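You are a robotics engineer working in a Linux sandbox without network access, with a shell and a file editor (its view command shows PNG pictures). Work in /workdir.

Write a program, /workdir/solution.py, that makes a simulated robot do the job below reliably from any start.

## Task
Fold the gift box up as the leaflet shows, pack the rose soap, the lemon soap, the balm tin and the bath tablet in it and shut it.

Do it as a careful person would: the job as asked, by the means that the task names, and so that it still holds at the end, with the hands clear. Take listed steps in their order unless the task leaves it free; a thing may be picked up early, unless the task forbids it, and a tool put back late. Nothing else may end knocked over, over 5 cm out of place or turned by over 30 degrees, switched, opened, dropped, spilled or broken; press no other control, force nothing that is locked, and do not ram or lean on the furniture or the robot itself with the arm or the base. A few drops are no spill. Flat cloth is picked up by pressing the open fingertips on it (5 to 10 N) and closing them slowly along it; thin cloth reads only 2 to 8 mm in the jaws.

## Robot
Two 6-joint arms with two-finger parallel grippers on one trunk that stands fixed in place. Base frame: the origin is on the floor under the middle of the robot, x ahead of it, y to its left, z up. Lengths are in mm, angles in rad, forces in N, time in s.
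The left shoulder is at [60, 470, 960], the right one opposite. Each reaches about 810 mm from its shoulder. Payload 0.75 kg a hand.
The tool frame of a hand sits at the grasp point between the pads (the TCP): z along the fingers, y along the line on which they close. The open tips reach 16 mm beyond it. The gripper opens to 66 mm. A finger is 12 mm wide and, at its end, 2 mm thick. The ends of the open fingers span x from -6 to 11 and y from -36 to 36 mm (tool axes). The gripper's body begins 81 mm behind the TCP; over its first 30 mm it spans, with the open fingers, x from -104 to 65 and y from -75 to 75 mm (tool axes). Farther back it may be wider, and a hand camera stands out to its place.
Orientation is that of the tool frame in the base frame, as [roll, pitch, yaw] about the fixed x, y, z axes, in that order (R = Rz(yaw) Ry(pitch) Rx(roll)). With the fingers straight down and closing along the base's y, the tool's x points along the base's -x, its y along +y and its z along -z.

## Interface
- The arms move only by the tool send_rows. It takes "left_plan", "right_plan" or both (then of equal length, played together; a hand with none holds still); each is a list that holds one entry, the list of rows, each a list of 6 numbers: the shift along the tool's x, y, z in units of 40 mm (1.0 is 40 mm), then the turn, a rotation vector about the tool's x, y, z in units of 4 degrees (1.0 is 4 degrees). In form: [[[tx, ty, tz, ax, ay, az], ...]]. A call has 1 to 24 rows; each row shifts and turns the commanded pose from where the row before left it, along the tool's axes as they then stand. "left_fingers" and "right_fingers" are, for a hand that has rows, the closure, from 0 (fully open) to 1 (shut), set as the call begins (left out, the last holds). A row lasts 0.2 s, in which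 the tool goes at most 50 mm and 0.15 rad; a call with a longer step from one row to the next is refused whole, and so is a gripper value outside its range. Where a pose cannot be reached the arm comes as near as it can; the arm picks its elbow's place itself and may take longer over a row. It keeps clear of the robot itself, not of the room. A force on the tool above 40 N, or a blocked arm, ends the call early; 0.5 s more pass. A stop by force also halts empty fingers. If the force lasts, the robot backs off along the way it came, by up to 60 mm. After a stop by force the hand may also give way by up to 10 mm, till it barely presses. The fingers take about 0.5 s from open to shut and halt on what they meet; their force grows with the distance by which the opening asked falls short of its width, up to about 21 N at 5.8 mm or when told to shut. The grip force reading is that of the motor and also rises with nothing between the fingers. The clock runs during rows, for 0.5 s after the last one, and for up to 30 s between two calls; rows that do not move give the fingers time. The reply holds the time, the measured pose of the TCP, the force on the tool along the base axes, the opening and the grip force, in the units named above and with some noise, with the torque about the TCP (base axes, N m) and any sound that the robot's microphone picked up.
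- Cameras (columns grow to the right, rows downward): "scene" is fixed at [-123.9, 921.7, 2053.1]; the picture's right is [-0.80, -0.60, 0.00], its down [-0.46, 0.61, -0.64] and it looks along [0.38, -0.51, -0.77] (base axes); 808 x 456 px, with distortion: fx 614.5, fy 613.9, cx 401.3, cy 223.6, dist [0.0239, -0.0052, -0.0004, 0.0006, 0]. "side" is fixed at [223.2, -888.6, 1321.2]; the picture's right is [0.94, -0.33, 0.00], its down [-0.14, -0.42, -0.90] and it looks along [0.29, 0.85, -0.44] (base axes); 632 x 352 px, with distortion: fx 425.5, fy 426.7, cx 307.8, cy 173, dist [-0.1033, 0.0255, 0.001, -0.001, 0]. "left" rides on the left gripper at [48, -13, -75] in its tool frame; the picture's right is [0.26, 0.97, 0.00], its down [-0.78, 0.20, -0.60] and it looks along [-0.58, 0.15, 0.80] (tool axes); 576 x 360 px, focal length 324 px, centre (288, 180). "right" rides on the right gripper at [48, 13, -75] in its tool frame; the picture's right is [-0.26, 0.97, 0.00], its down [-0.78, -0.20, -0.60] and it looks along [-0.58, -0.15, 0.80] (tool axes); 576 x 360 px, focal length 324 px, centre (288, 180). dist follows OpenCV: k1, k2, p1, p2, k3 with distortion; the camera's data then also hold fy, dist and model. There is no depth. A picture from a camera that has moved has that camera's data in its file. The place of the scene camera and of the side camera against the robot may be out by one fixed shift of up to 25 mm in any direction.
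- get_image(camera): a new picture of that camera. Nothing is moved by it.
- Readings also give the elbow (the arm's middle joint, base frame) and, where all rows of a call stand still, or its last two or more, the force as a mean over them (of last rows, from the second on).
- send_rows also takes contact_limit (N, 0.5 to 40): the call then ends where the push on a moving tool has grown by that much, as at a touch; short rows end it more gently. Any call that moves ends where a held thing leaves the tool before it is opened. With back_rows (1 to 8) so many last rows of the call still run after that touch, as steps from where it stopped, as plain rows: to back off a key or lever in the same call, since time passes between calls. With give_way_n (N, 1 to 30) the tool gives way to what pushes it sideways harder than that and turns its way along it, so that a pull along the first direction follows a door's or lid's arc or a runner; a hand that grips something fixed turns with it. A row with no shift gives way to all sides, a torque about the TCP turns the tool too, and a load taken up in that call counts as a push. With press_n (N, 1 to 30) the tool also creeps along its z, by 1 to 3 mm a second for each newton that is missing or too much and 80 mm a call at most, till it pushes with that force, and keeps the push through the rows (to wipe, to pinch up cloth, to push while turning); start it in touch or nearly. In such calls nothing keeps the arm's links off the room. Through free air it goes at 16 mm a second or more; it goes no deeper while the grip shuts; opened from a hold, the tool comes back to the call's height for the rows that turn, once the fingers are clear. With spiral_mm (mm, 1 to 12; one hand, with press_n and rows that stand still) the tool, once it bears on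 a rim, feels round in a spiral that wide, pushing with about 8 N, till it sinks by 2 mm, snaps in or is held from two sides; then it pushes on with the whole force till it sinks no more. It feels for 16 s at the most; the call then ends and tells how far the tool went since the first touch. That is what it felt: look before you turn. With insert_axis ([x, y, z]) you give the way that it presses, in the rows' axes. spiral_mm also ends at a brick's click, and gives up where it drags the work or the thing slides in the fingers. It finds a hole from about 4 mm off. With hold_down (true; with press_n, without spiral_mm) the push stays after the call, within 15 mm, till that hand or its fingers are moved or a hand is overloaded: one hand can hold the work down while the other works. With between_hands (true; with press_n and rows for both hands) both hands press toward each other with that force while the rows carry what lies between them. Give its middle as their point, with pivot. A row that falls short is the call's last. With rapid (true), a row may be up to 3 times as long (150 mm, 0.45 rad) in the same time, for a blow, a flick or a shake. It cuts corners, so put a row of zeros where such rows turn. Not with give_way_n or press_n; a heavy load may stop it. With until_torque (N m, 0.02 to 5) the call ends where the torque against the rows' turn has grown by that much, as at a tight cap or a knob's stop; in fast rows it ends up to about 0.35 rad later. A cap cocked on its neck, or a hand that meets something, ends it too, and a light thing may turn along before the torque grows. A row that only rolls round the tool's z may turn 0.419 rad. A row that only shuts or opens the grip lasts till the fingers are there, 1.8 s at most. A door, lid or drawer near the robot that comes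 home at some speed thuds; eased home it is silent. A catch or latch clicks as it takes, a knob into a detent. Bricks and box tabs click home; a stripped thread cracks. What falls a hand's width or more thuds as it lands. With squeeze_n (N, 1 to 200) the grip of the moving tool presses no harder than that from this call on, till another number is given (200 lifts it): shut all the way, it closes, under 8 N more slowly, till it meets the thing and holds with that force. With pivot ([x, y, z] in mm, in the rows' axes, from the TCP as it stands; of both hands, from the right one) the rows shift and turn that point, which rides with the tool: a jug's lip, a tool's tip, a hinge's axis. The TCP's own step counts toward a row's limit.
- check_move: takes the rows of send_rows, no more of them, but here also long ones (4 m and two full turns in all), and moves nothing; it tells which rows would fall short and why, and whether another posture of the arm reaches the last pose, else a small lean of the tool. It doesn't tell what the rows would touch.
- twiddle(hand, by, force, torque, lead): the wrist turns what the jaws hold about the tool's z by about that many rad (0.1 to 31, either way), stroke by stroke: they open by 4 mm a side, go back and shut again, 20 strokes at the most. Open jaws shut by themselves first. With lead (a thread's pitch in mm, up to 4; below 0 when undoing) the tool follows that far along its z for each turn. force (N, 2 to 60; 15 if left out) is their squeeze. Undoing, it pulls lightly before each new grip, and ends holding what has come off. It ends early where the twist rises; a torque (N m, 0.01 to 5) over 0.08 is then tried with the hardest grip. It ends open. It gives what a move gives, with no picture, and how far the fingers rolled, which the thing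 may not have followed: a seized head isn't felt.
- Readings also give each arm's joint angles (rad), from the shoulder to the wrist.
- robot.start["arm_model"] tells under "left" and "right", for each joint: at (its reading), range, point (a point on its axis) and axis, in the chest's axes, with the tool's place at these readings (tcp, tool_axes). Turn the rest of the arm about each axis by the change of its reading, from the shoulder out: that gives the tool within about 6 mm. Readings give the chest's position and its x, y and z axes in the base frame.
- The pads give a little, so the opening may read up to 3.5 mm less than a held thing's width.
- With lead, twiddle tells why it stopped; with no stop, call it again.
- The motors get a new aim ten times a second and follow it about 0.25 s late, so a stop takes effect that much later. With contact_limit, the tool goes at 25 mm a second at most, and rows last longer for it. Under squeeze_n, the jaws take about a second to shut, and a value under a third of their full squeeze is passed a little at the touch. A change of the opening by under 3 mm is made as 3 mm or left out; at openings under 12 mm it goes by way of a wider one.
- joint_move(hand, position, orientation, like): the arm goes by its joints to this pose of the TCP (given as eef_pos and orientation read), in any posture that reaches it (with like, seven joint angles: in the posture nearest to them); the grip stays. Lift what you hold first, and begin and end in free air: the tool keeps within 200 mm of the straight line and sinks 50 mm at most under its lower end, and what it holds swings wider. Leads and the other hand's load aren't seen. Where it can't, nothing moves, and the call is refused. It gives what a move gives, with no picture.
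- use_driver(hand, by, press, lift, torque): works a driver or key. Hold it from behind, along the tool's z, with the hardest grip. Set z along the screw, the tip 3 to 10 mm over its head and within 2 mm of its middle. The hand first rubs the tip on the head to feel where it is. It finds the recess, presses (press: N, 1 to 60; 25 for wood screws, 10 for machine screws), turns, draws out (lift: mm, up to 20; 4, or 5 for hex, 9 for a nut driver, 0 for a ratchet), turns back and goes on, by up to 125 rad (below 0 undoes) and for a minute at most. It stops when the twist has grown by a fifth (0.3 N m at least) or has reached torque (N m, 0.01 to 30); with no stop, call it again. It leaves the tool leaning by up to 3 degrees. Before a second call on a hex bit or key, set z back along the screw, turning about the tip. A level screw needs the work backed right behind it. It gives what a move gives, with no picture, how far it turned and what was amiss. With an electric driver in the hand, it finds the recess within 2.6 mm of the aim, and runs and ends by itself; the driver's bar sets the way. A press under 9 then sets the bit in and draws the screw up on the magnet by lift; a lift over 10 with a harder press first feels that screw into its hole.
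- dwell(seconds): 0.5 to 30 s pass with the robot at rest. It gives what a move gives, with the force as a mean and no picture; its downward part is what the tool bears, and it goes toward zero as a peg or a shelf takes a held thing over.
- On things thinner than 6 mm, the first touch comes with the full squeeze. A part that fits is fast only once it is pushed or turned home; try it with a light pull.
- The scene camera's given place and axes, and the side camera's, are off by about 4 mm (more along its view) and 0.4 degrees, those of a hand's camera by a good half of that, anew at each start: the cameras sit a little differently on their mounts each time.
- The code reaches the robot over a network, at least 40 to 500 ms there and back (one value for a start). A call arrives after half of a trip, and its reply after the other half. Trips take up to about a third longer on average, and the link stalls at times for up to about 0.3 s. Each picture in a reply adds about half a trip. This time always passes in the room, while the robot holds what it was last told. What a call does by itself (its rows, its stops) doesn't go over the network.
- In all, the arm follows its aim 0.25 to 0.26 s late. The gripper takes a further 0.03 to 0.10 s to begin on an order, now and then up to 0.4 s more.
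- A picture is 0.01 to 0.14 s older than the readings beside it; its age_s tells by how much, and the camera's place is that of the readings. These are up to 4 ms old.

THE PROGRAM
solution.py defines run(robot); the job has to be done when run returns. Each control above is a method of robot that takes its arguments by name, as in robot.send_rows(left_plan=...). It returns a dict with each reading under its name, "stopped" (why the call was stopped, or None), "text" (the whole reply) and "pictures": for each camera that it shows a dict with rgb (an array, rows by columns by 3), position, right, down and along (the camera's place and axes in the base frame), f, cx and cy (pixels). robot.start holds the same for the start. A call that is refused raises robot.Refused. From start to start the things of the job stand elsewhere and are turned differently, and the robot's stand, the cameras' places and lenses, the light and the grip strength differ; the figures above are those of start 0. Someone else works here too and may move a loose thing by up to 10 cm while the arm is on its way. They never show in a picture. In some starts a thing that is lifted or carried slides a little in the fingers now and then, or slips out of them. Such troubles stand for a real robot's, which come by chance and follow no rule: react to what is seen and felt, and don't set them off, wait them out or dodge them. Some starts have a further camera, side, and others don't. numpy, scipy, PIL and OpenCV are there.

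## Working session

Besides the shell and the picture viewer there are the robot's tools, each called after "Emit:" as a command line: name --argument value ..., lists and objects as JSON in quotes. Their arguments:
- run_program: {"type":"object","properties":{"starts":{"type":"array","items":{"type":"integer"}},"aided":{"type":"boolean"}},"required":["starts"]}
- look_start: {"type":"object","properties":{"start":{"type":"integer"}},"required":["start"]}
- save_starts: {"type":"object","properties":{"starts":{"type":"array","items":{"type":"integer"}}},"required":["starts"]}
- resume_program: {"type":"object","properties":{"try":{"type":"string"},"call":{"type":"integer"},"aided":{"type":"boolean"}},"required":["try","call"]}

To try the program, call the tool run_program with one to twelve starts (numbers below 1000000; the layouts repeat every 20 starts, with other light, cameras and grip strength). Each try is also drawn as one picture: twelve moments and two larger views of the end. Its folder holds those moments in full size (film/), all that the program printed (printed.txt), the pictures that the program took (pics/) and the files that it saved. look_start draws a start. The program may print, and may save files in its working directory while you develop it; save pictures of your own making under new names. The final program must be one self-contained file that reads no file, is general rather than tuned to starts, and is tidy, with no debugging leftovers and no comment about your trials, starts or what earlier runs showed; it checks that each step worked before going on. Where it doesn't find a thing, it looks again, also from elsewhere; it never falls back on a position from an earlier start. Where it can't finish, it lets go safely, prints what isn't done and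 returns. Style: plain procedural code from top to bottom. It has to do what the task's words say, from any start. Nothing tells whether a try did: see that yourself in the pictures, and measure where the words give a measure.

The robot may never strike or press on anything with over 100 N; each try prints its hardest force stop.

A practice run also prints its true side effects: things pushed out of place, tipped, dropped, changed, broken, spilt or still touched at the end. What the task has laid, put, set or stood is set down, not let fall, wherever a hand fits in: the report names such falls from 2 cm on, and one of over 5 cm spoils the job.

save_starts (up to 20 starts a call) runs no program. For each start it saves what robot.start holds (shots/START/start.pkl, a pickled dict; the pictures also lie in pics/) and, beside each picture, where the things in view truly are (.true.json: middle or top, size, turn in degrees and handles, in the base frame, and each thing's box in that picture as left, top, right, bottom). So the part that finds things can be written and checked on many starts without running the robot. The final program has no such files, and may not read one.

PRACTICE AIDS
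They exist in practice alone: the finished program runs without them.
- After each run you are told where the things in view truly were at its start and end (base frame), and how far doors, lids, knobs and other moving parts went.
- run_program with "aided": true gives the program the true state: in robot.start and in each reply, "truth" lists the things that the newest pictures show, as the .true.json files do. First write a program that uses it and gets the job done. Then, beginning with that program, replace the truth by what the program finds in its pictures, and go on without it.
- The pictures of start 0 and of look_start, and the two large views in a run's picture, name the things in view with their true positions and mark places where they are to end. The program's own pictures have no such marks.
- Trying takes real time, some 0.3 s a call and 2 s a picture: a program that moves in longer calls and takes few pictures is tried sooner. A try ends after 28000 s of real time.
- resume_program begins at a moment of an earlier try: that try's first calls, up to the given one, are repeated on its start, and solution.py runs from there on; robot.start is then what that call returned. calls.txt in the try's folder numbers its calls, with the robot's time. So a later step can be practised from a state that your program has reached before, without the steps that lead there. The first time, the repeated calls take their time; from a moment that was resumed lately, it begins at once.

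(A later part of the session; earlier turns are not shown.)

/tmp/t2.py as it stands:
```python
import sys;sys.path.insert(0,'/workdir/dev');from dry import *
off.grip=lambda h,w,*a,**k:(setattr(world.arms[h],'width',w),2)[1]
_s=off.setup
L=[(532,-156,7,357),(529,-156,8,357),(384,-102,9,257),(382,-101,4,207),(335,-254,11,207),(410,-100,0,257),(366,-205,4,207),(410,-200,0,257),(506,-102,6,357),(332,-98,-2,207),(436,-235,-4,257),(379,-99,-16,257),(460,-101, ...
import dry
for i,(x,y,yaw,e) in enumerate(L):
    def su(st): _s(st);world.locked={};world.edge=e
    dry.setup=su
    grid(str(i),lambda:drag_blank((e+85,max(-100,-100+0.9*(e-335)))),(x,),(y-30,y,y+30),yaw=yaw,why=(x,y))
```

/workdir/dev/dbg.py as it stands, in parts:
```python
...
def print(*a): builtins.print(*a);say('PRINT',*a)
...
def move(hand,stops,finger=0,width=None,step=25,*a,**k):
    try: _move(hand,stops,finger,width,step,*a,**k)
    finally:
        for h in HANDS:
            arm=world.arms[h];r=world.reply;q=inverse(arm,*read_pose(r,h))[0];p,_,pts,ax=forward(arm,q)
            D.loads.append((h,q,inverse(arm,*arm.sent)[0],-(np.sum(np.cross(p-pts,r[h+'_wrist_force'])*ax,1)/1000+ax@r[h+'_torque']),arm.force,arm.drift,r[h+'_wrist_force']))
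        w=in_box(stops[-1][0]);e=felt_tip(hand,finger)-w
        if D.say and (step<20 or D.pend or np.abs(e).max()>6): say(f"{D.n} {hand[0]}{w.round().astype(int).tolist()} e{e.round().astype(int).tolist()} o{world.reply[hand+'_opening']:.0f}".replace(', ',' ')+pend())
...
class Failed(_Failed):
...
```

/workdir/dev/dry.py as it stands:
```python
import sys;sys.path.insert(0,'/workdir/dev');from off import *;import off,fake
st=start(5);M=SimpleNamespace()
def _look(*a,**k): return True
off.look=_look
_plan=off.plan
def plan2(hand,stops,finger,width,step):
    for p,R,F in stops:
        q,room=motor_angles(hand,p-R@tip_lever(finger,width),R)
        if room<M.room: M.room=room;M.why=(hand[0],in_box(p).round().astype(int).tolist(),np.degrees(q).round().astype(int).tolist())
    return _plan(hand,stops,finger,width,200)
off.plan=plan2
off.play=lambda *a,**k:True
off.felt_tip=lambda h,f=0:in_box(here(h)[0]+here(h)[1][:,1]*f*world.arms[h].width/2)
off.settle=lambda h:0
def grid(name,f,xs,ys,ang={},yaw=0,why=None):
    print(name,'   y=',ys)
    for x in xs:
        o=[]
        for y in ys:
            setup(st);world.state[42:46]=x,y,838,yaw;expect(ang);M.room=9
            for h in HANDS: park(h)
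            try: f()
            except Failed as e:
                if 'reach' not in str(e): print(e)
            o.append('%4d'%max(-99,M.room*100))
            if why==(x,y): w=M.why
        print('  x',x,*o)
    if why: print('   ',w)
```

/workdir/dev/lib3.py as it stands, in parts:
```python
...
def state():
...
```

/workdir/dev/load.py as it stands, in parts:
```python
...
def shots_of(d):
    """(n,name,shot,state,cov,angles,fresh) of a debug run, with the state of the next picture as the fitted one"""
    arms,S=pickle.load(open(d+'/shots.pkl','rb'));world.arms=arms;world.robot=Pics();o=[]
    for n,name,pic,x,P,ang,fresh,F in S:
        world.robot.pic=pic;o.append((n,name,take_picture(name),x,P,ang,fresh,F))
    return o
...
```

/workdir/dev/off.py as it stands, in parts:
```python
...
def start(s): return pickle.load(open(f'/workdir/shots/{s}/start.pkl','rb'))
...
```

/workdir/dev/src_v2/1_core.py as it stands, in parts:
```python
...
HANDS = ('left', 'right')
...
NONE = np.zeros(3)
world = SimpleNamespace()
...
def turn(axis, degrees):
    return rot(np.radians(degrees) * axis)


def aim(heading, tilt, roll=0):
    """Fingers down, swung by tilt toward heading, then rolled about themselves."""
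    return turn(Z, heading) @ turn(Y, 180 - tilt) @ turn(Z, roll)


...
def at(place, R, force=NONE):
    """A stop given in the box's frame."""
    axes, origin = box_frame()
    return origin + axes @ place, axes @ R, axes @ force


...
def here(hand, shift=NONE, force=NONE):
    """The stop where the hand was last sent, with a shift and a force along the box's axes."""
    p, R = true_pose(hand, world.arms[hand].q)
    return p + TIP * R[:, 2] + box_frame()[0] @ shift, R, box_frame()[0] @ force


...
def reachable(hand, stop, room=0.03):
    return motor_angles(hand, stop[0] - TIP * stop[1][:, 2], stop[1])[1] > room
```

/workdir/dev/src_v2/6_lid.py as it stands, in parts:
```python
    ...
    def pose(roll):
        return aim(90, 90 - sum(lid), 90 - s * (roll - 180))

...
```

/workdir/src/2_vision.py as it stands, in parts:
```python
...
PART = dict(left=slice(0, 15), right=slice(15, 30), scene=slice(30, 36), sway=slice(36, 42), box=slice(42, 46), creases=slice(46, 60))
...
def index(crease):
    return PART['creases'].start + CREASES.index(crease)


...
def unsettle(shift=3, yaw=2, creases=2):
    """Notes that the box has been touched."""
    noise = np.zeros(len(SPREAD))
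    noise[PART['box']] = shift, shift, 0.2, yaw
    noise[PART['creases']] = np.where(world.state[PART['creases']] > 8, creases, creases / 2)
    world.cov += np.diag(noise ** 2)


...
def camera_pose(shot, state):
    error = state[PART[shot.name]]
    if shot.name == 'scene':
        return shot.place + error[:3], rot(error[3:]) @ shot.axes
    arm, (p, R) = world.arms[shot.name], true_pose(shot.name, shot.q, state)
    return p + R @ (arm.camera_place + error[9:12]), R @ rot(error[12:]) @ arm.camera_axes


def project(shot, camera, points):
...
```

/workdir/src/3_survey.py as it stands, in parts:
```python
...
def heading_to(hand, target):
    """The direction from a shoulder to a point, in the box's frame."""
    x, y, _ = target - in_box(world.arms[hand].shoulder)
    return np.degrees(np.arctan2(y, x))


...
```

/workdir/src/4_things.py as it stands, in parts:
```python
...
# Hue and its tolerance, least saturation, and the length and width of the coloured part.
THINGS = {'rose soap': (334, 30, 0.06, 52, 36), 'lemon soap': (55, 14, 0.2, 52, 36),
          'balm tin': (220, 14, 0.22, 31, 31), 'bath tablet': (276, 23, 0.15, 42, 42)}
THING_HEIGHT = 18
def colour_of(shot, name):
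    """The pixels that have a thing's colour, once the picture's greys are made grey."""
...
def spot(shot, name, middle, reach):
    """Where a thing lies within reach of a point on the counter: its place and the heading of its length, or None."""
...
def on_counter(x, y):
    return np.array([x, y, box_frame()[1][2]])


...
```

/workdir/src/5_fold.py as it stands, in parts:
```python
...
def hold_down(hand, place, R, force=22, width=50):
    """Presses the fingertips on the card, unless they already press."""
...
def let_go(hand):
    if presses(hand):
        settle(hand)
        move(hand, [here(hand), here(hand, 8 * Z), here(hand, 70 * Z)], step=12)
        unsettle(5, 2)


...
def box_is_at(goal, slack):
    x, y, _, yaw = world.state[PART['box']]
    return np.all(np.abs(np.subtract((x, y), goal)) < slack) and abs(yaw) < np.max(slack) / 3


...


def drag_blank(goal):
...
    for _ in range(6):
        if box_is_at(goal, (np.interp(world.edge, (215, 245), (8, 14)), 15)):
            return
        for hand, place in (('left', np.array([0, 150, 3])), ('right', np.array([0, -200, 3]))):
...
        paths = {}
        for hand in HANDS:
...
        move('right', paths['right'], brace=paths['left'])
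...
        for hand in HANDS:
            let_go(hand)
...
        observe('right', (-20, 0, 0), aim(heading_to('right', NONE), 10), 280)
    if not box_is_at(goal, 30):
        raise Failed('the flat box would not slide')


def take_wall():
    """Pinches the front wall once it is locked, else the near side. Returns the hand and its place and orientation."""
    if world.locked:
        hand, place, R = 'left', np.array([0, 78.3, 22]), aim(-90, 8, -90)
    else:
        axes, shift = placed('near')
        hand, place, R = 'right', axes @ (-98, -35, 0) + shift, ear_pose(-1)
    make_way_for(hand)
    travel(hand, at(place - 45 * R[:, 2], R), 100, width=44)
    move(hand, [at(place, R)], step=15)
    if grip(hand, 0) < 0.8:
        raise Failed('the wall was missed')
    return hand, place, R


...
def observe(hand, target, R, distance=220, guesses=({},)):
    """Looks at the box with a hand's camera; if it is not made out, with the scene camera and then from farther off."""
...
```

```bash
cd /workdir; python3 - <<'E'
p='src/5_fold.py';s=open(p).read()
old=s[s.index("def drag_blank("):s.index("def take_wall(")]
new='''def riding(hand, pose):
    """Where a hand that presses on the box will be once the box has slid to a pose (x, y, z, yaw)."""
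    (p, R, _), start = here(hand), world.state[PART['box']]
    return turn(Z, pose[3] - start[3]) @ (p - start[:3]) + pose[:3], R


def drag_blank(goal):
    """Slides the flat blank square onto a place under both hands' pressed fingertips, as far at a time as they reach."""
    for _ in range(6):
        if box_is_at(goal, (np.interp(world.edge, (215, 245), (8, 14)), 15)):
            return
        for hand, place in (('left', np.array([0, 150, 3])), ('right', np.array([0, -200, 3]))):
            tools = [aim(heading_to(hand, place), tilt) for tilt in range(15, 46, 5)]
            hold_down(hand, place, next((R for R in tools if reachable(hand, at(place, R), 0.15)), tools[-1]), 9)
        start, *poses = np.linspace(world.state[PART['box']], np.r_[on_counter(*goal), 0], 16)
        poses = [start] + [pose for pose in poses if all(reachable(hand, riding(hand, pose), 0.08) for hand in HANDS)]
        paths = {}
        for hand in HANDS:
            way = riding(hand, poses[-1])[0] - here(hand)[0]
            pull = 6 * way / max(np.linalg.norm(way), 5)
            paths[hand] = [(*riding(hand, pose), pull - 9 * Z) for pose in poses] + [(*riding(hand, poses[-1]), -9 * Z)]
        move('right', paths['right'], brace=paths['left'])
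        world.state[PART['box']] = poses[-1]
        for hand in HANDS:
            let_go(hand)
        unsettle(15, 4)
        observe('right', (-20, 0, 0), aim(heading_to('right', NONE), 10), 280)
    if not box_is_at(goal, 30):
        raise Failed('the flat box would not slide')


'''
s=s.replace(old,new)
open(p,'w').write(s)
E
python3 /tmp/t2.py | paste - - - | cut -c1-100 | awk '{print $1,$8,$9,$10}' | tr '\n' ';'; sed -n '1,/^## 0@/p' runs/103_start37/out.txt | grep -v LOOK | cut -c1-100 | head; cat > /tmp/t5.py <<'E'
import sys;sys.path.insert(0,'/workdir/dev');from load import *
S=shots_of('runs/103_start37');world.edge=257;ims=[]
for n,name,sh,x,*_ in S:
    if 28<n<40 or 62<n<70:
        world.state=x;sh.camera=camera_pose(sh,x);o=[]
        for t,c in (('rose soap',(450,166)),('lemon soap',(354,79)),('balm tin',(437,90)),('bath tablet',(374,185))):
            f=spot(sh,t,np.array([387,150,838.]),400);u=project(sh,sh.camera,np.array([*c,856.])).round().astype(int)
            rgb=sh.rgb[u[1],u[0]] if (u>0).all() and (u<sh.size).all() else None
            o.append((t[:4],f and f[0][:2].round().tolist(),None if rgb is None else cv2.cvtColor(rgb[None,None]/255,cv2.COLOR_RGB2HSV)[0,0].round(2).tolist()))
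        print(n,name,o[3]);
        if n<33: ims.append(cv2.resize(np.vstack([sh.rgb[...,::-1],np.repeat(colour_of(sh,'bath tablet')[...,None]*255,3,2)]).astype(np.uint8),(430,540)))
cv2.imwrite('v/a.png',np.hstack(ims))
E
python3 /tmp/t5.py
```

```text
0   ;4 r[-40 -305 235] e[0 0 0] o66 box(383,-158 y-17 t0)
-- find_things
FAILED the bath tablet was not found
-- find_things
## 0@68:f<39:the bath tablet was not found>f
29 left ('bath', [372.0, 184.0], [283.0299987792969, 0.27000001072883606, 0.7599999904632568])
31 scene ('bath', None, [303.92999267578125, 0.23000000417232513, 0.15000000596046448])
33 left ('bath', [374.0, 185.0], [282.510009765625, 0.27000001072883606, 0.6299999952316284])
35 left ('bath', None, None)
37 left ('bath', None, None)
39 scene ('bath', None, [319.19000244140625, 0.23999999463558197, 0.12999999523162842])
64 right ('bath', None, None)
66 scene ('bath', None, [308.54998779296875, 0.23000000417232513, 0.12999999523162842])
68 left ('bath', None, [280.7799987792969, 0.27000001072883606, 0.800000011920929])Traceback (most recent call last):
  File "/tmp/t2.py", line 9, in <module>
    grid(str(i),lambda:drag_blank((e+85,max(-100,-100+0.9*(e-335)))),(x,),(y-30,y,y+30),yaw=yaw,why=(x,y))
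    ~~~~^^^^^^^^^^^^^^^^^^^^^^^^^^^^^^^^^^^^^^^^^^^^^^^^^^^^^^^^^^^^^^^^^^^^^^^^^^^^^^^^^^^^^^^^^^^^^^^^^^
  File "/workdir/dev/dry.py", line 22, in grid
    try: f()
         ~^^
  File "/tmp/t2.py", line 9, in <lambda>
    grid(str(i),lambda:drag_blank((e+85,max(-100,-100+0.9*(e-335)))),(x,),(y-30,y,y+30),yaw=yaw,why=(x,y))
                       ~~~~~~~~~~^^^^^^^^^^^^^^^^^^^^^^^^^^^^^^^^^^^
  File "src", line 990, in drag_blank
  File "src", line 1058, in observe
AttributeError: 'bool' object has no attribute 'misfit'
```

View /workdir/v/a.png

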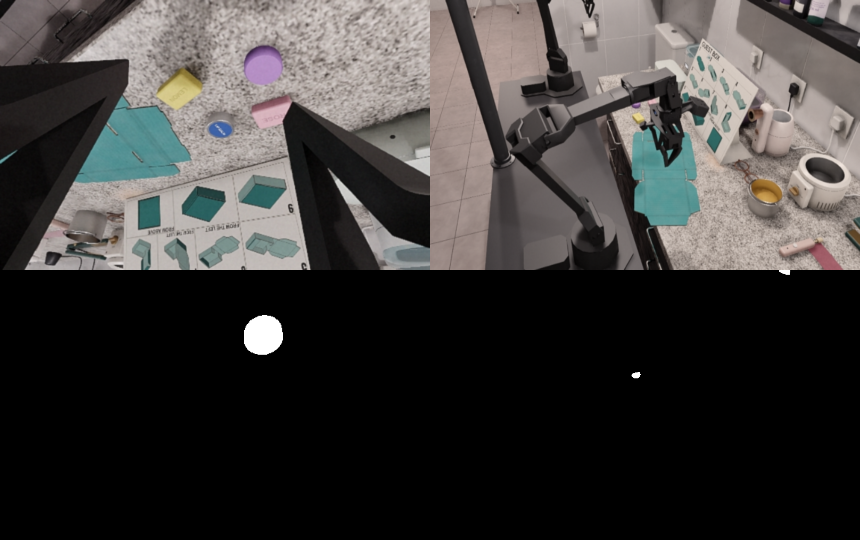

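```bash
cd /workdir && wc -l src/*.py && cat /tmp/t5.py && cat dev/dry.py && cat /tmp/t2.py
```

```text
  279 src/1_core.py
  358 src/2_vision.py
  107 src/3_survey.py
  162 src/4_things.py
  340 src/5_fold.py
  242 src/6_lid.py
   96 src/7_run.py
 1584 total
import sys;sys.path.insert(0,'/workdir/dev');from load import *
S=shots_of('runs/103_start37');world.edge=257;ims=[]
for n,name,sh,x,*_ in S:
    if 28<n<40 or 62<n<70:
        world.state=x;sh.camera=camera_pose(sh,x);o=[]
        for t,c in (('rose soap',(450,166)),('lemon soap',(354,79)),('balm tin',(437,90)),('bath tablet',(374,185))):
            f=spot(sh,t,np.array([387,150,838.]),400);u=project(sh,sh.camera,np.array([*c,856.])).round().astype(int)
            rgb=sh.rgb[u[1],u[0]] if (u>0).all() and (u<sh.size).all() else None
            o.append((t[:4],f and f[0][:2].round().tolist(),None if rgb is None else cv2.cvtColor(rgb[None,None]/255,cv2.COLOR_RGB2HSV)[0,0].round(2).tolist()))
        print(n,name,o[3]);
        if n<33: ims.append(cv2.resize(np.vstack([sh.rgb[...,::-1],np.repeat(colour_of(sh,'bath tablet')[...,None]*255,3,2)]).astype(np.uint8),(430,540)))
cv2.imwrite('v/a.png',np.hstack(ims))
import sys;sys.path.insert(0,'/workdir/dev');from off import *;import off,fake
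st=start(5);M=SimpleNamespace()
def _look(*a,**k): return True
off.look=_look
_plan=off.plan
def plan2(hand,stops,finger,width,step):
    for p,R,F in stops:
        q,room=motor_angles(hand,p-R@tip_lever(finger,width),R)
        if room<M.room: M.room=room;M.why=(hand[0],in_box(p).round().astype(int).tolist(),np.degrees(q).round().astype(int).tolist())
    return _plan(hand,stops,finger,width,200)
off.plan=plan2
off.play=lambda *a,**k:True
off.felt_tip=lambda h,f=0:in_box(here(h)[0]+here(h)[1][:,1]*f*world.arms[h].width/2)
off.settle=lambda h:0
def grid(name,f,xs,ys,ang={},yaw=0,why=None):
    print(name,'   y=',ys)
    for x in xs:
        o=[]
        for y in ys:
            setup(st);world.state[42:46]=x,y,838,yaw;expect(ang);M.room=9
            for h in HANDS: park(h)
            try: f()
            except Failed as e:
                if 'reach' not in str(e): print(e)
            o.append('%4d'%max(-99,M.room*100))
            if why==(x,y): w=M.why
        print('  x',x,*o)
    if why: print('   ',w)
import sys;sys.path.insert(0,'/workdir/dev');from dry import *
off.grip=lambda h,w,*a,**k:(setattr(world.arms[h],'width',w),2)[1]
_s=off.setup
L=[(532,-156,7,357),(529,-156,8,357),(384,-102,9,257),(382,-101,4,207),(335,-254,11,207),(410,-100,0,257),(366,-205,4,207),(410,-200,0,257),(506,-102,6,357),(332,-98,-2,207),(436,-235,-4,257),(379,-99,-16,257),(460,-101,0,307),(388,-149,-5,257),(510,-100,0,357),(483,-256,-7,307),(483,-100,-21,357),(383,-158,-17,257),(397,-53,-8,257),(434,-258,-16,307)]
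import dry
for i,(x,y,yaw,e) in enumerate(L):
    def su(st): _s(st);world.locked={};world.edge=e
    dry.setup=su
    grid(str(i),lambda:drag_blank((e+85,max(-100,-100+0.9*(e-335)))),(x,),(y-30,y,y+30),yaw=yaw,why=(x,y))
```

```bash
cd /workdir && cat src/4_things.py
```

```text
# ---------------------------------------------------------------- the toiletries and the counter

# Hue and its tolerance, least saturation, and the length and width of the coloured part.
THINGS = {'rose soap': (334, 30, 0.06, 52, 36), 'lemon soap': (55, 14, 0.2, 52, 36),
          'balm tin': (220, 14, 0.22, 31, 31), 'bath tablet': (276, 23, 0.15, 42, 42)}
THING_HEIGHT = 18


def colour_of(shot, name):
    """The pixels that have a thing's colour, once the picture's greys are made grey."""
    hue, tolerance, saturation = THINGS[name][:3]
    grey = shot.rgb[(shot.card < 0) & (np.ptp(shot.rgb, axis=2) < 0.18 * shot.light)]
    balance = np.median(grey / grey.mean(1, keepdims=True), 0) if len(grey) > 500 else 1
    hsv = cv2.cvtColor(cv2.GaussianBlur(shot.rgb, (0, 0), 0.8) / np.float32(255 * balance), cv2.COLOR_RGB2HSV)
    return np.float32((np.abs((hsv[..., 0] - hue + 180) % 360 - 180) < tolerance) & (hsv[..., 1] > saturation) & (hsv[..., 2] > 0.2))


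def spot(shot, name, middle, reach):
    """Where a thing lies within reach of a point on the counter: its place and the heading of its length, or None."""
    (length, width), coloured, cell = THINGS[name][3:], colour_of(shot, name), 1 if reach < 200 else 2
    grid = counter_grid(middle, reach, cell)
    mask = sample(coloured, project(shot, shot.camera, grid + THING_HEIGHT * Z)) > 0.5
    if name != 'balm tin':
        mask &= sample(coloured, project(shot, shot.camera, grid + Z)) > 0.5
    mask = cv2.morphologyEx(np.uint8(mask), cv2.MORPH_OPEN, np.ones((3, 3)))
    mask = cv2.morphologyEx(mask, cv2.MORPH_CLOSE, np.ones((1 + 12 // cell,) * 2))
    best = (0.3 if shot.name in HANDS else 0.6, None)
    for contour in cv2.findContours(mask, cv2.RETR_EXTERNAL, cv2.CHAIN_APPROX_NONE)[0]:
        points = grid[contour[:, 0, 1], contour[:, 0, 0], :2].astype(np.float32)
        centre, (a, b), heading = cv2.minAreaRect(points)
        area = cv2.contourArea(cv2.convexHull(points)) / (length * width * (0.95 if length > width else 0.785))
        misfit = abs(max(a, b) / length - 1) + abs(min(a, b) / width - 1) + abs(area - 1) / 2
        if misfit < best[0] and centre[0] < world.edge + 330:
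            best = (misfit, (np.array([*centre, middle[2]]), heading + 90 * (a < b) if length > width else None))
    return best[1]


def find_edge(shots):
    """The x of the counter's front edge, where its speckled stone begins."""
    grid = counter_grid(box_frame()[1] - (160, 0, 0), 330, 2)[125:200]
    votes = np.zeros(len(grid))
    for shot in shots:
        pixels = project(shot, camera_pose(shot, world.state), grid)
        light, card = sample(shot.light, pixels), sample(shot.card, pixels)
        speckle = cv2.blur(np.abs(np.diff(light, axis=1, prepend=0)), (9, 1)) / (light + 20)
        for i in range(7, len(grid) - 7):
            stone, floor = slice(i, i + 6), slice(i - 7, i - 1)
            votes[i] += np.sum((card[stone].mean(0) < -0.6) & (card[floor].max(0) < 0.5) & (light[floor].min(0) > 0)
                               & (speckle[stone].min(0) > 1.5 * np.median(speckle[floor], 0))
                               & (light[i:i + 2].mean(0) > 1.12 * light[i - 3:i - 1].mean(0)))
    if votes.max() < 20:
        raise Failed("the counter's edge was not found")
    return grid[np.argmax(votes), 0, 0] - 1


def glance(name):
    shot = take_picture(name)
    shot.camera = camera_pose(shot, world.state)
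    return shot


def on_counter(x, y):
    return np.array([x, y, box_frame()[1][2]])


def find_things(names, y):
    """Notes where things lie, looking along the counter with the left hand's camera, first at y, and with the scene camera."""
    missing = list(names)
    for camera, shift in (('left', 0), ('scene', 0), ('left', 120), ('left', -150), ('left', -300), ('scene', 0)):
        middle = on_counter(world.edge + 130, np.clip(y + shift, -150, 520))
        if camera == 'left':
            travel('left', viewpoint('left', in_box(middle), aim(heading_to('left', in_box(middle)), 15), 320), 170, width=FULL_WIDTH)
        else:
            park('left', 700)
        shot = glance(camera)
        for name in list(missing):
            found = spot(shot, name, middle, 400)
            if found:
                world.things[name] = found
                missing.remove(name)
        if not missing:
            return
    raise Failed(f'the {missing[0]} was not found')


def thing_stop(place, heading, lean, height):
    """The left hand's stop at a thing whose length points along heading, with the fingertips at a height over its underside."""
    R = turn(Z, heading - 90) @ turn(X, -lean) @ aim(0, 0, 90)
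    return place + (height - low_corner(R)[2]) * Z + 8 * R[:, 2] * (1, 1, 0), R, NONE


def grasp_for(name, goal):
    """The heading and the least lean at which the left hand reaches both a thing and its goal."""
    place, heading = world.things[name]
    headings = (90, 110, 130) if heading is None else sorted((heading % 180, heading % 180 - 180, heading % 180 + 180), key=lambda h: abs(h - 100))
    for lean in range(8, 40, 4):
        for heading in headings:
            if all(reachable('left', thing_stop(*where, lean, height), 0.08) for where in ((place, heading), goal) for height in (3, 70)):
                return heading, lean
    raise Failed(f'the {name} is out of reach')


def pick(name, goal):
    """Takes a thing in the left hand, looking at it from just above first. Returns how it is held, or None if it is not."""
    for _ in range(4):
        place, (heading, lean) = world.things[name][0], grasp_for(name, goal)
        travel('left', thing_stop(place + 25 * np.r_[unit(heading), 0], heading, lean, 75), 90, width=FULL_WIDTH)
        found = spot(glance('left'), name, place, 130)
        if not found:
            find_things([name], place[1])
            continue
        world.things[name] = found
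        if np.linalg.norm(found[0] - place) < 20:
            break
    else:
        return None
    place, (heading, lean) = found[0], grasp_for(name, goal)
    size = max(THINGS[name][4], 41 * (found[1] is None))
    move('left', [thing_stop(place, heading, lean, height) for height in (35, 3)], width=size + 20, step=12, rest=1)
    if abs(grip('left', 0, 5, squeeze_n=10) - size + 1) < 5:
        return place, heading, lean
    grip('left', FULL_WIDTH, squeeze_n=200)
    move('left', [thing_stop(place, heading, lean, 60)])
    return None


def shift_thing(name, goal, clearance):
    """Sets a thing down at goal (place, heading), carrying it no higher than it must."""
    for _ in range(5):
        held = pick(name, goal)
        if not held:
            continue
        (place, heading, lean), size = held, world.reply['left_opening']
        world.things[name] = goal[0], world.things[name][1] and goal[1]
        way = [thing_stop(place, heading, lean, 3 + clearance), thing_stop(*goal, lean, 3 + clearance - (goal[0] - place)[2]),
               thing_stop(*goal, lean, 14), thing_stop(*goal, lean, 2)]
        try:
            move('left', way, step=20, rest=1, slip_ends=True)
            arrived = world.reply['left_opening'] > size - 8
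        except Failed:
            arrived = False
            if world.reply['left_opening'] > size - 8:
                move('left', [way[0], thing_stop(place, heading, lean, 2)], step=12, rest=1)
        grip('left', min(size + 16, FULL_WIDTH), squeeze_n=200)
        move('left', [here('left', 60 * Z)])
        if arrived:
            return
        find_things([name], (place + goal[0])[1] / 2)
    raise Failed(f'the {name} could not be carried')


def clear_things(line):
    """Puts the things that lie where the box is to be folded beyond a line on the left."""
    for name in sorted(THINGS, key=lambda name: -world.things[name][0][1]):
        place = world.things[name][0]
        if place[1] < line:
            others = np.array([world.things[other][0] for other in THINGS if other != name])
            spots = [on_counter(world.edge + x, line + y) for x, y in ((200, 25), (160, 80), (120, 25), (45, 25), (80, 80), (160, 25), (82, 25))]
            shift_thing(name, (max(spots, key=lambda p: min(np.linalg.norm(others - p, axis=1).min(), 60)), 90), 27)
    park('left')
```

```bash
cd /workdir && cat src/7_run.py && cat src/3_survey.py && grep -n "not found" -B12 -A3 runs/103_start37/out.txt | cut -c1-200 | head -60
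```

```text
# ---------------------------------------------------------------- the job

SLOTS_IN_TRAY = {'lemon soap': (-30, -32), 'rose soap': (30, -32), 'balm tin': (-30, 27), 'bath tablet': (30, 27)}


def seen_in_tray(shot, name):
    """The points (x, y) of the tray, a square millimetre each, at which a thing's top shows."""
    axes, origin = box_frame()
    grid = counter_grid((3 + THING_HEIGHT) * Z, 72, 1)
    mask = sample(colour_of(shot, name), project(shot, shot.camera, origin + grid @ axes.T)) > 0.5
    return grid[cv2.morphologyEx(np.uint8(mask), cv2.MORPH_OPEN, np.ones((5, 5))) > 0][:, :2]


def free_slot(name, taken):
    """The place nearest to a thing's own slot that leaves room for it and the fingers."""
    half = np.array([THINGS[name][4] / 2 + 12, max(THINGS[name][3], 42) / 2 + 2])
    slots = counter_grid(NONE, 40, 2)[..., :2].reshape(-1, 2)
    slots = slots[np.abs(slots[:, 0]) <= 34]
    return min(slots, key=lambda slot: (np.abs(taken - slot) < half).all(1).sum() + np.linalg.norm(slot - SLOTS_IN_TRAY[name]))


def pack():
    let_go('left')
    for _ in range(9):
        unsettle(1, 1)
        shot = observe('left', NONE, aim(-90, 8, -90), 250)
        packed = {name: seen_in_tray(shot, name) for name in SLOTS_IN_TRAY}
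        loose = [name for name in packed if len(packed[name]) < 0.25 * THINGS[name][3] * THINGS[name][4]]
        if not loose:
            return
        slot = free_slot(loose[0], np.vstack(list(packed.values())))
        shift_thing(loose[0], (at((*slot, 3), np.eye(3))[0], 90 + world.state[PART['box']][3]), 50)
    raise Failed('not everything is in the box')


def withdraw():
    """Opens both hands and takes them away from the box."""
    for hand in HANDS:
        try:
            settle(hand)
            p, R, _ = here(hand)
            move(hand, [(p, R, NONE)])
            if world.reply[hand + '_opening'] > world.arms[hand].width + 0.8:
                grip(hand, min(world.reply[hand + '_opening'] + 24, FULL_WIDTH), squeeze_n=200)
            if in_box(p)[2] < 150:
                move(hand, [(p - 40 * R[:, 2] + rise * Z, R, NONE) for rise in (0, 40)], step=12)
            park(hand)
        except (Failed, world.robot.Refused):
            continue


# What is to be done; the y to which the box is shifted for it and by how much it may be off; and how it is done.
STEPS = [
    ('finding everything', None, survey, ()),
    ('making room', None, clear_things, (265,)),
    ('the near side', None, fold_side, ('near', -1)),
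    ('the far side', (-72, 12), fold_side, ('far', 1)),
    ('the back ears', (-75, 25), fold_ears, ('right', -1)),
    ('the front ears', (-38, 12), fold_ears, ('left', 1)),
    ('the front wall', (-38, 22), fold_front, ()),
    ('the back wall', (-45, 16), fold_back, ()),
    ('the near wing', (-45, 25), fold_wing, (-1,)),
    ('the far wing', (-45, 25), fold_wing, (1,)),
    ('the flap', (-45, 30), fold_flap, ()),
    ('packing', (40, 15), pack, ()),
    ('shutting', (40, 25), shut, ()),
]


def do(place, step, arguments, attempts=3):
    """Runs one step, starting it afresh after a mishap. Returns what went wrong last, or None if it worked."""
    trouble = None
    for attempt in range(attempts):
        try:
            if attempt and step is not survey:
                overview()
            if place:
                y, slack = place
                carry((np.clip(390, world.edge + (90 if y > 0 else 50), world.edge + 140), y), slack)
            step(*arguments)
            return None
        except (Failed, world.robot.Refused) as error:
            trouble = error
            withdraw()
    return trouble


def run(robot):
    begin(robot)
    for number, (_, *step) in enumerate(STEPS):
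        trouble = do(*step)
        if trouble:
            print(f'Stopped, since {trouble}. Not done:', ', '.join(name for name, *_ in STEPS[number:]))
            return
    withdraw()
    print('The box is folded, packed and shut.')
# ---------------------------------------------------------------- getting about and looking round

def travel(hand, stop, height, finger=0, width=None):
    """Goes up to a height over the counter, across, and down to a stop."""
    level = box_frame()[1][2] + height
    now = here(hand)
    stops = [(np.r_[p[:2], level], R, NONE) for p, R, _ in (now, stop) if p[2] < level - 5]
    stops = [s for s in stops if reachable(hand, s, 0)]
    move(hand, stops + [stop], finger, width, step=45)


def presses(hand):
    return world.arms[hand].force.any()


def park(hand, y=430):
    place = np.array([270, y * SIDE[hand], COUNTER_HEIGHT + 230])
    if np.linalg.norm(here(hand)[0] - place) > 30:
        travel(hand, (place, aim(0, 0), NONE), 170, width=FULL_WIDTH)


def make_way_for(hand):
    if not presses(OTHER[hand]):
        park(OTHER[hand])


def viewpoint(hand, target, R, distance):
    """A stop from which the hand's camera sees a point of the box's frame above the fingertips, drawn in till it is in reach."""
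    arm = world.arms[hand]
    p, R, force = at(target - R @ (arm.camera_place + distance * np.array([-0.42, 0.13 * SIDE[hand], 0.9]) - TIP * Z), R)
    for _ in range(40):
        if reachable(hand, (p, R), 0.1):
            break
        inward = (arm.shoulder - p) * (1, 1, 0)
        p = p + 8 * inward / np.linalg.norm(inward)
    return p, R, force


def view(hand, target, R, distance=230, height=110, **options):
    make_way_for(hand)
    travel(hand, viewpoint(hand, target, R, distance), height, width=FULL_WIDTH)
    return look(hand, **options)


def overview(guesses=({},)):
    """Looks for the box with the scene camera, moving the free hands farther out of its way if need be."""
    unsettle(10, 5, 8)
    for y in (430, 700):
        for hand in HANDS:
            if not presses(hand):
                park(hand, y)
        if look('scene', guesses):
            return


def heading_to(hand, target):
    """The direction from a shoulder to a point, in the box's frame."""
    x, y, _ = target - in_box(world.arms[hand].shoulder)
    return np.degrees(np.arctan2(y, x))


def find_blank():
    for attempt in range(3):
        shot = take_picture('scene')
        result = fit(shot, search(shot, world.state, 400, range(-45, 46, 3)), world.cov, 8)
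        if trusted(result) and result.hits > 200:
            world.state, world.cov = result.state, result.cov
            return
        for hand in HANDS:
            travel(hand, (np.array([200, (520 + 100 * attempt) * SIDE[hand], COUNTER_HEIGHT + 260]), aim(30 * SIDE[hand], 0), NONE), 200)
    raise Failed('the flat box was not found')


def calibrate(hand):
    """Learns an arm's errors from several views of the flat blank."""
    shots, side = [], SIDE[hand]
    views = [((-20, -20), 0, 5, 0, 330), ((-40, 60), -25, 25, 90, 290), ((-40, -60), -25, 25, -80, 290), ((-30, 40), 10, 0, -40, 250),
             ((-40, -120), -10, 35, -60, 300), ((-40, 0), 0, 15, 60, 300)]
    for (x, y), swing, tilt, roll, distance in views:
        target = np.array([x, y, 0])
        R = aim(heading_to(hand, target) + swing * side, tilt, roll * side)
        shot = view(hand, target, R, distance, 150, reach=(60, 30, 20)[min(len(shots), 2)])
        if shot:
            shots.append(shot)
        if len(shots) == 4:
            calibrate_mount(hand, shots)
            return shots
    raise Failed(f'the {hand} camera did not make out the flat box')


def begin(robot):
    world.robot, world.reply, world.clicks, world.things, world.locked = robot, robot.start, 0, {}, {}
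    world.arms = {hand: new_arm(robot.start, hand) for hand in HANDS}
    world.state, world.cov = np.zeros(len(SPREAD)), np.diag(SPREAD ** 2)
    world.state[PART['box']] = 450, 0, COUNTER_HEIGHT, 0
    for hand in HANDS:
        take_over(hand)


def survey():
    find_blank()
    world.edge = find_edge(calibrate('left') + calibrate('right'))
    park('right')
    look('scene')
    find_things(THINGS, box_frame()[1][1] + 280)


1-4 r[-40 -305 235] e[0 0 0] o66 box(383,-158 y-17 t0)
2-6 LOOK left n1 hits425 0.87 m0.00 s[377] [ 378.2 -164.1  838.9  -17. ] 
3-9 LOOK left n1 hits350 0.87 m0.00 s[342] [ 378.4 -165.1  838.9  -16.9] 
4-12 LOOK left n1 hits357 0.87 m0.00 s[286] [ 380.6 -162.5  838.4  -17.2] 
5-14 LOOK left n1 hits269 0.92 m0.00 s[134] [ 380.8 -163.   837.4  -17.2] 
6-17 LOOK right n1 hits364 0.87 m0.02 s[275] [ 378.  -158.9  838.7  -16.9] 
7-20 LOOK right n1 hits169 0.78 m0.00 s[138] [ 377.6 -158.7  838.6  -16.9] 
8-23 LOOK right n1 hits288 0.71 m0.00 s[213] [ 377.9 -158.6  838.4  -16.9] 
9-25 LOOK right n1 hits255 0.76 m0.01 s[79] [ 378.9 -158.8  838.1  -16.8] 
10-27 LOOK scene n1 hits317 0.68 m0.00 s[283] [ 376.7 -158.5  838.2  -16.9] 
11--- find_things
12:FAILED the bath tablet was not found
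13-45 LOOK left n1 hits422 0.83 m0.00 s[371] [ 376.2 -153.6  840.3  -16.9] 
14-48 LOOK left n1 hits325 0.78 m0.00 s[307] [ 377.1 -154.1  839.4  -16.9] 
15-51 LOOK left n1 hits306 0.72 m0.00 s[228] [ 376.7 -154.4  838.8  -16.9] 
16-53 LOOK left n1 hits212 0.73 m0.00 s[77] [ 376.8 -154.9  838.3  -16.9] 
17-56 LOOK right n1 hits321 0.77 m0.01 s[235] [ 376.7 -154.9  837.7  -16.9] 
18-59 LOOK right n1 hits163 0.75 m0.00 s[132] [ 376.2 -155.   837.8  -16.9] 
19-62 LOOK right n1 hits290 0.69 m0.01 s[205] [ 376.5 -155.5  838.5  -16.9] 
20-64 LOOK right n1 hits260 0.74 m0.02 s[85] [ 376.7 -155.7  838.4  -16.9] 
21-66 LOOK scene n1 hits278 0.60 m0.00 s[242] [ 376.5 -155.7  838.4  -16.9] 
22--- find_things
23:## 0@68:f<39:the bath tablet was not found>f
24-== checkpoint 1 call 68
25--- pick bath tablet
26-71 l[-104 322 5] e[0 -1 0] o62
```

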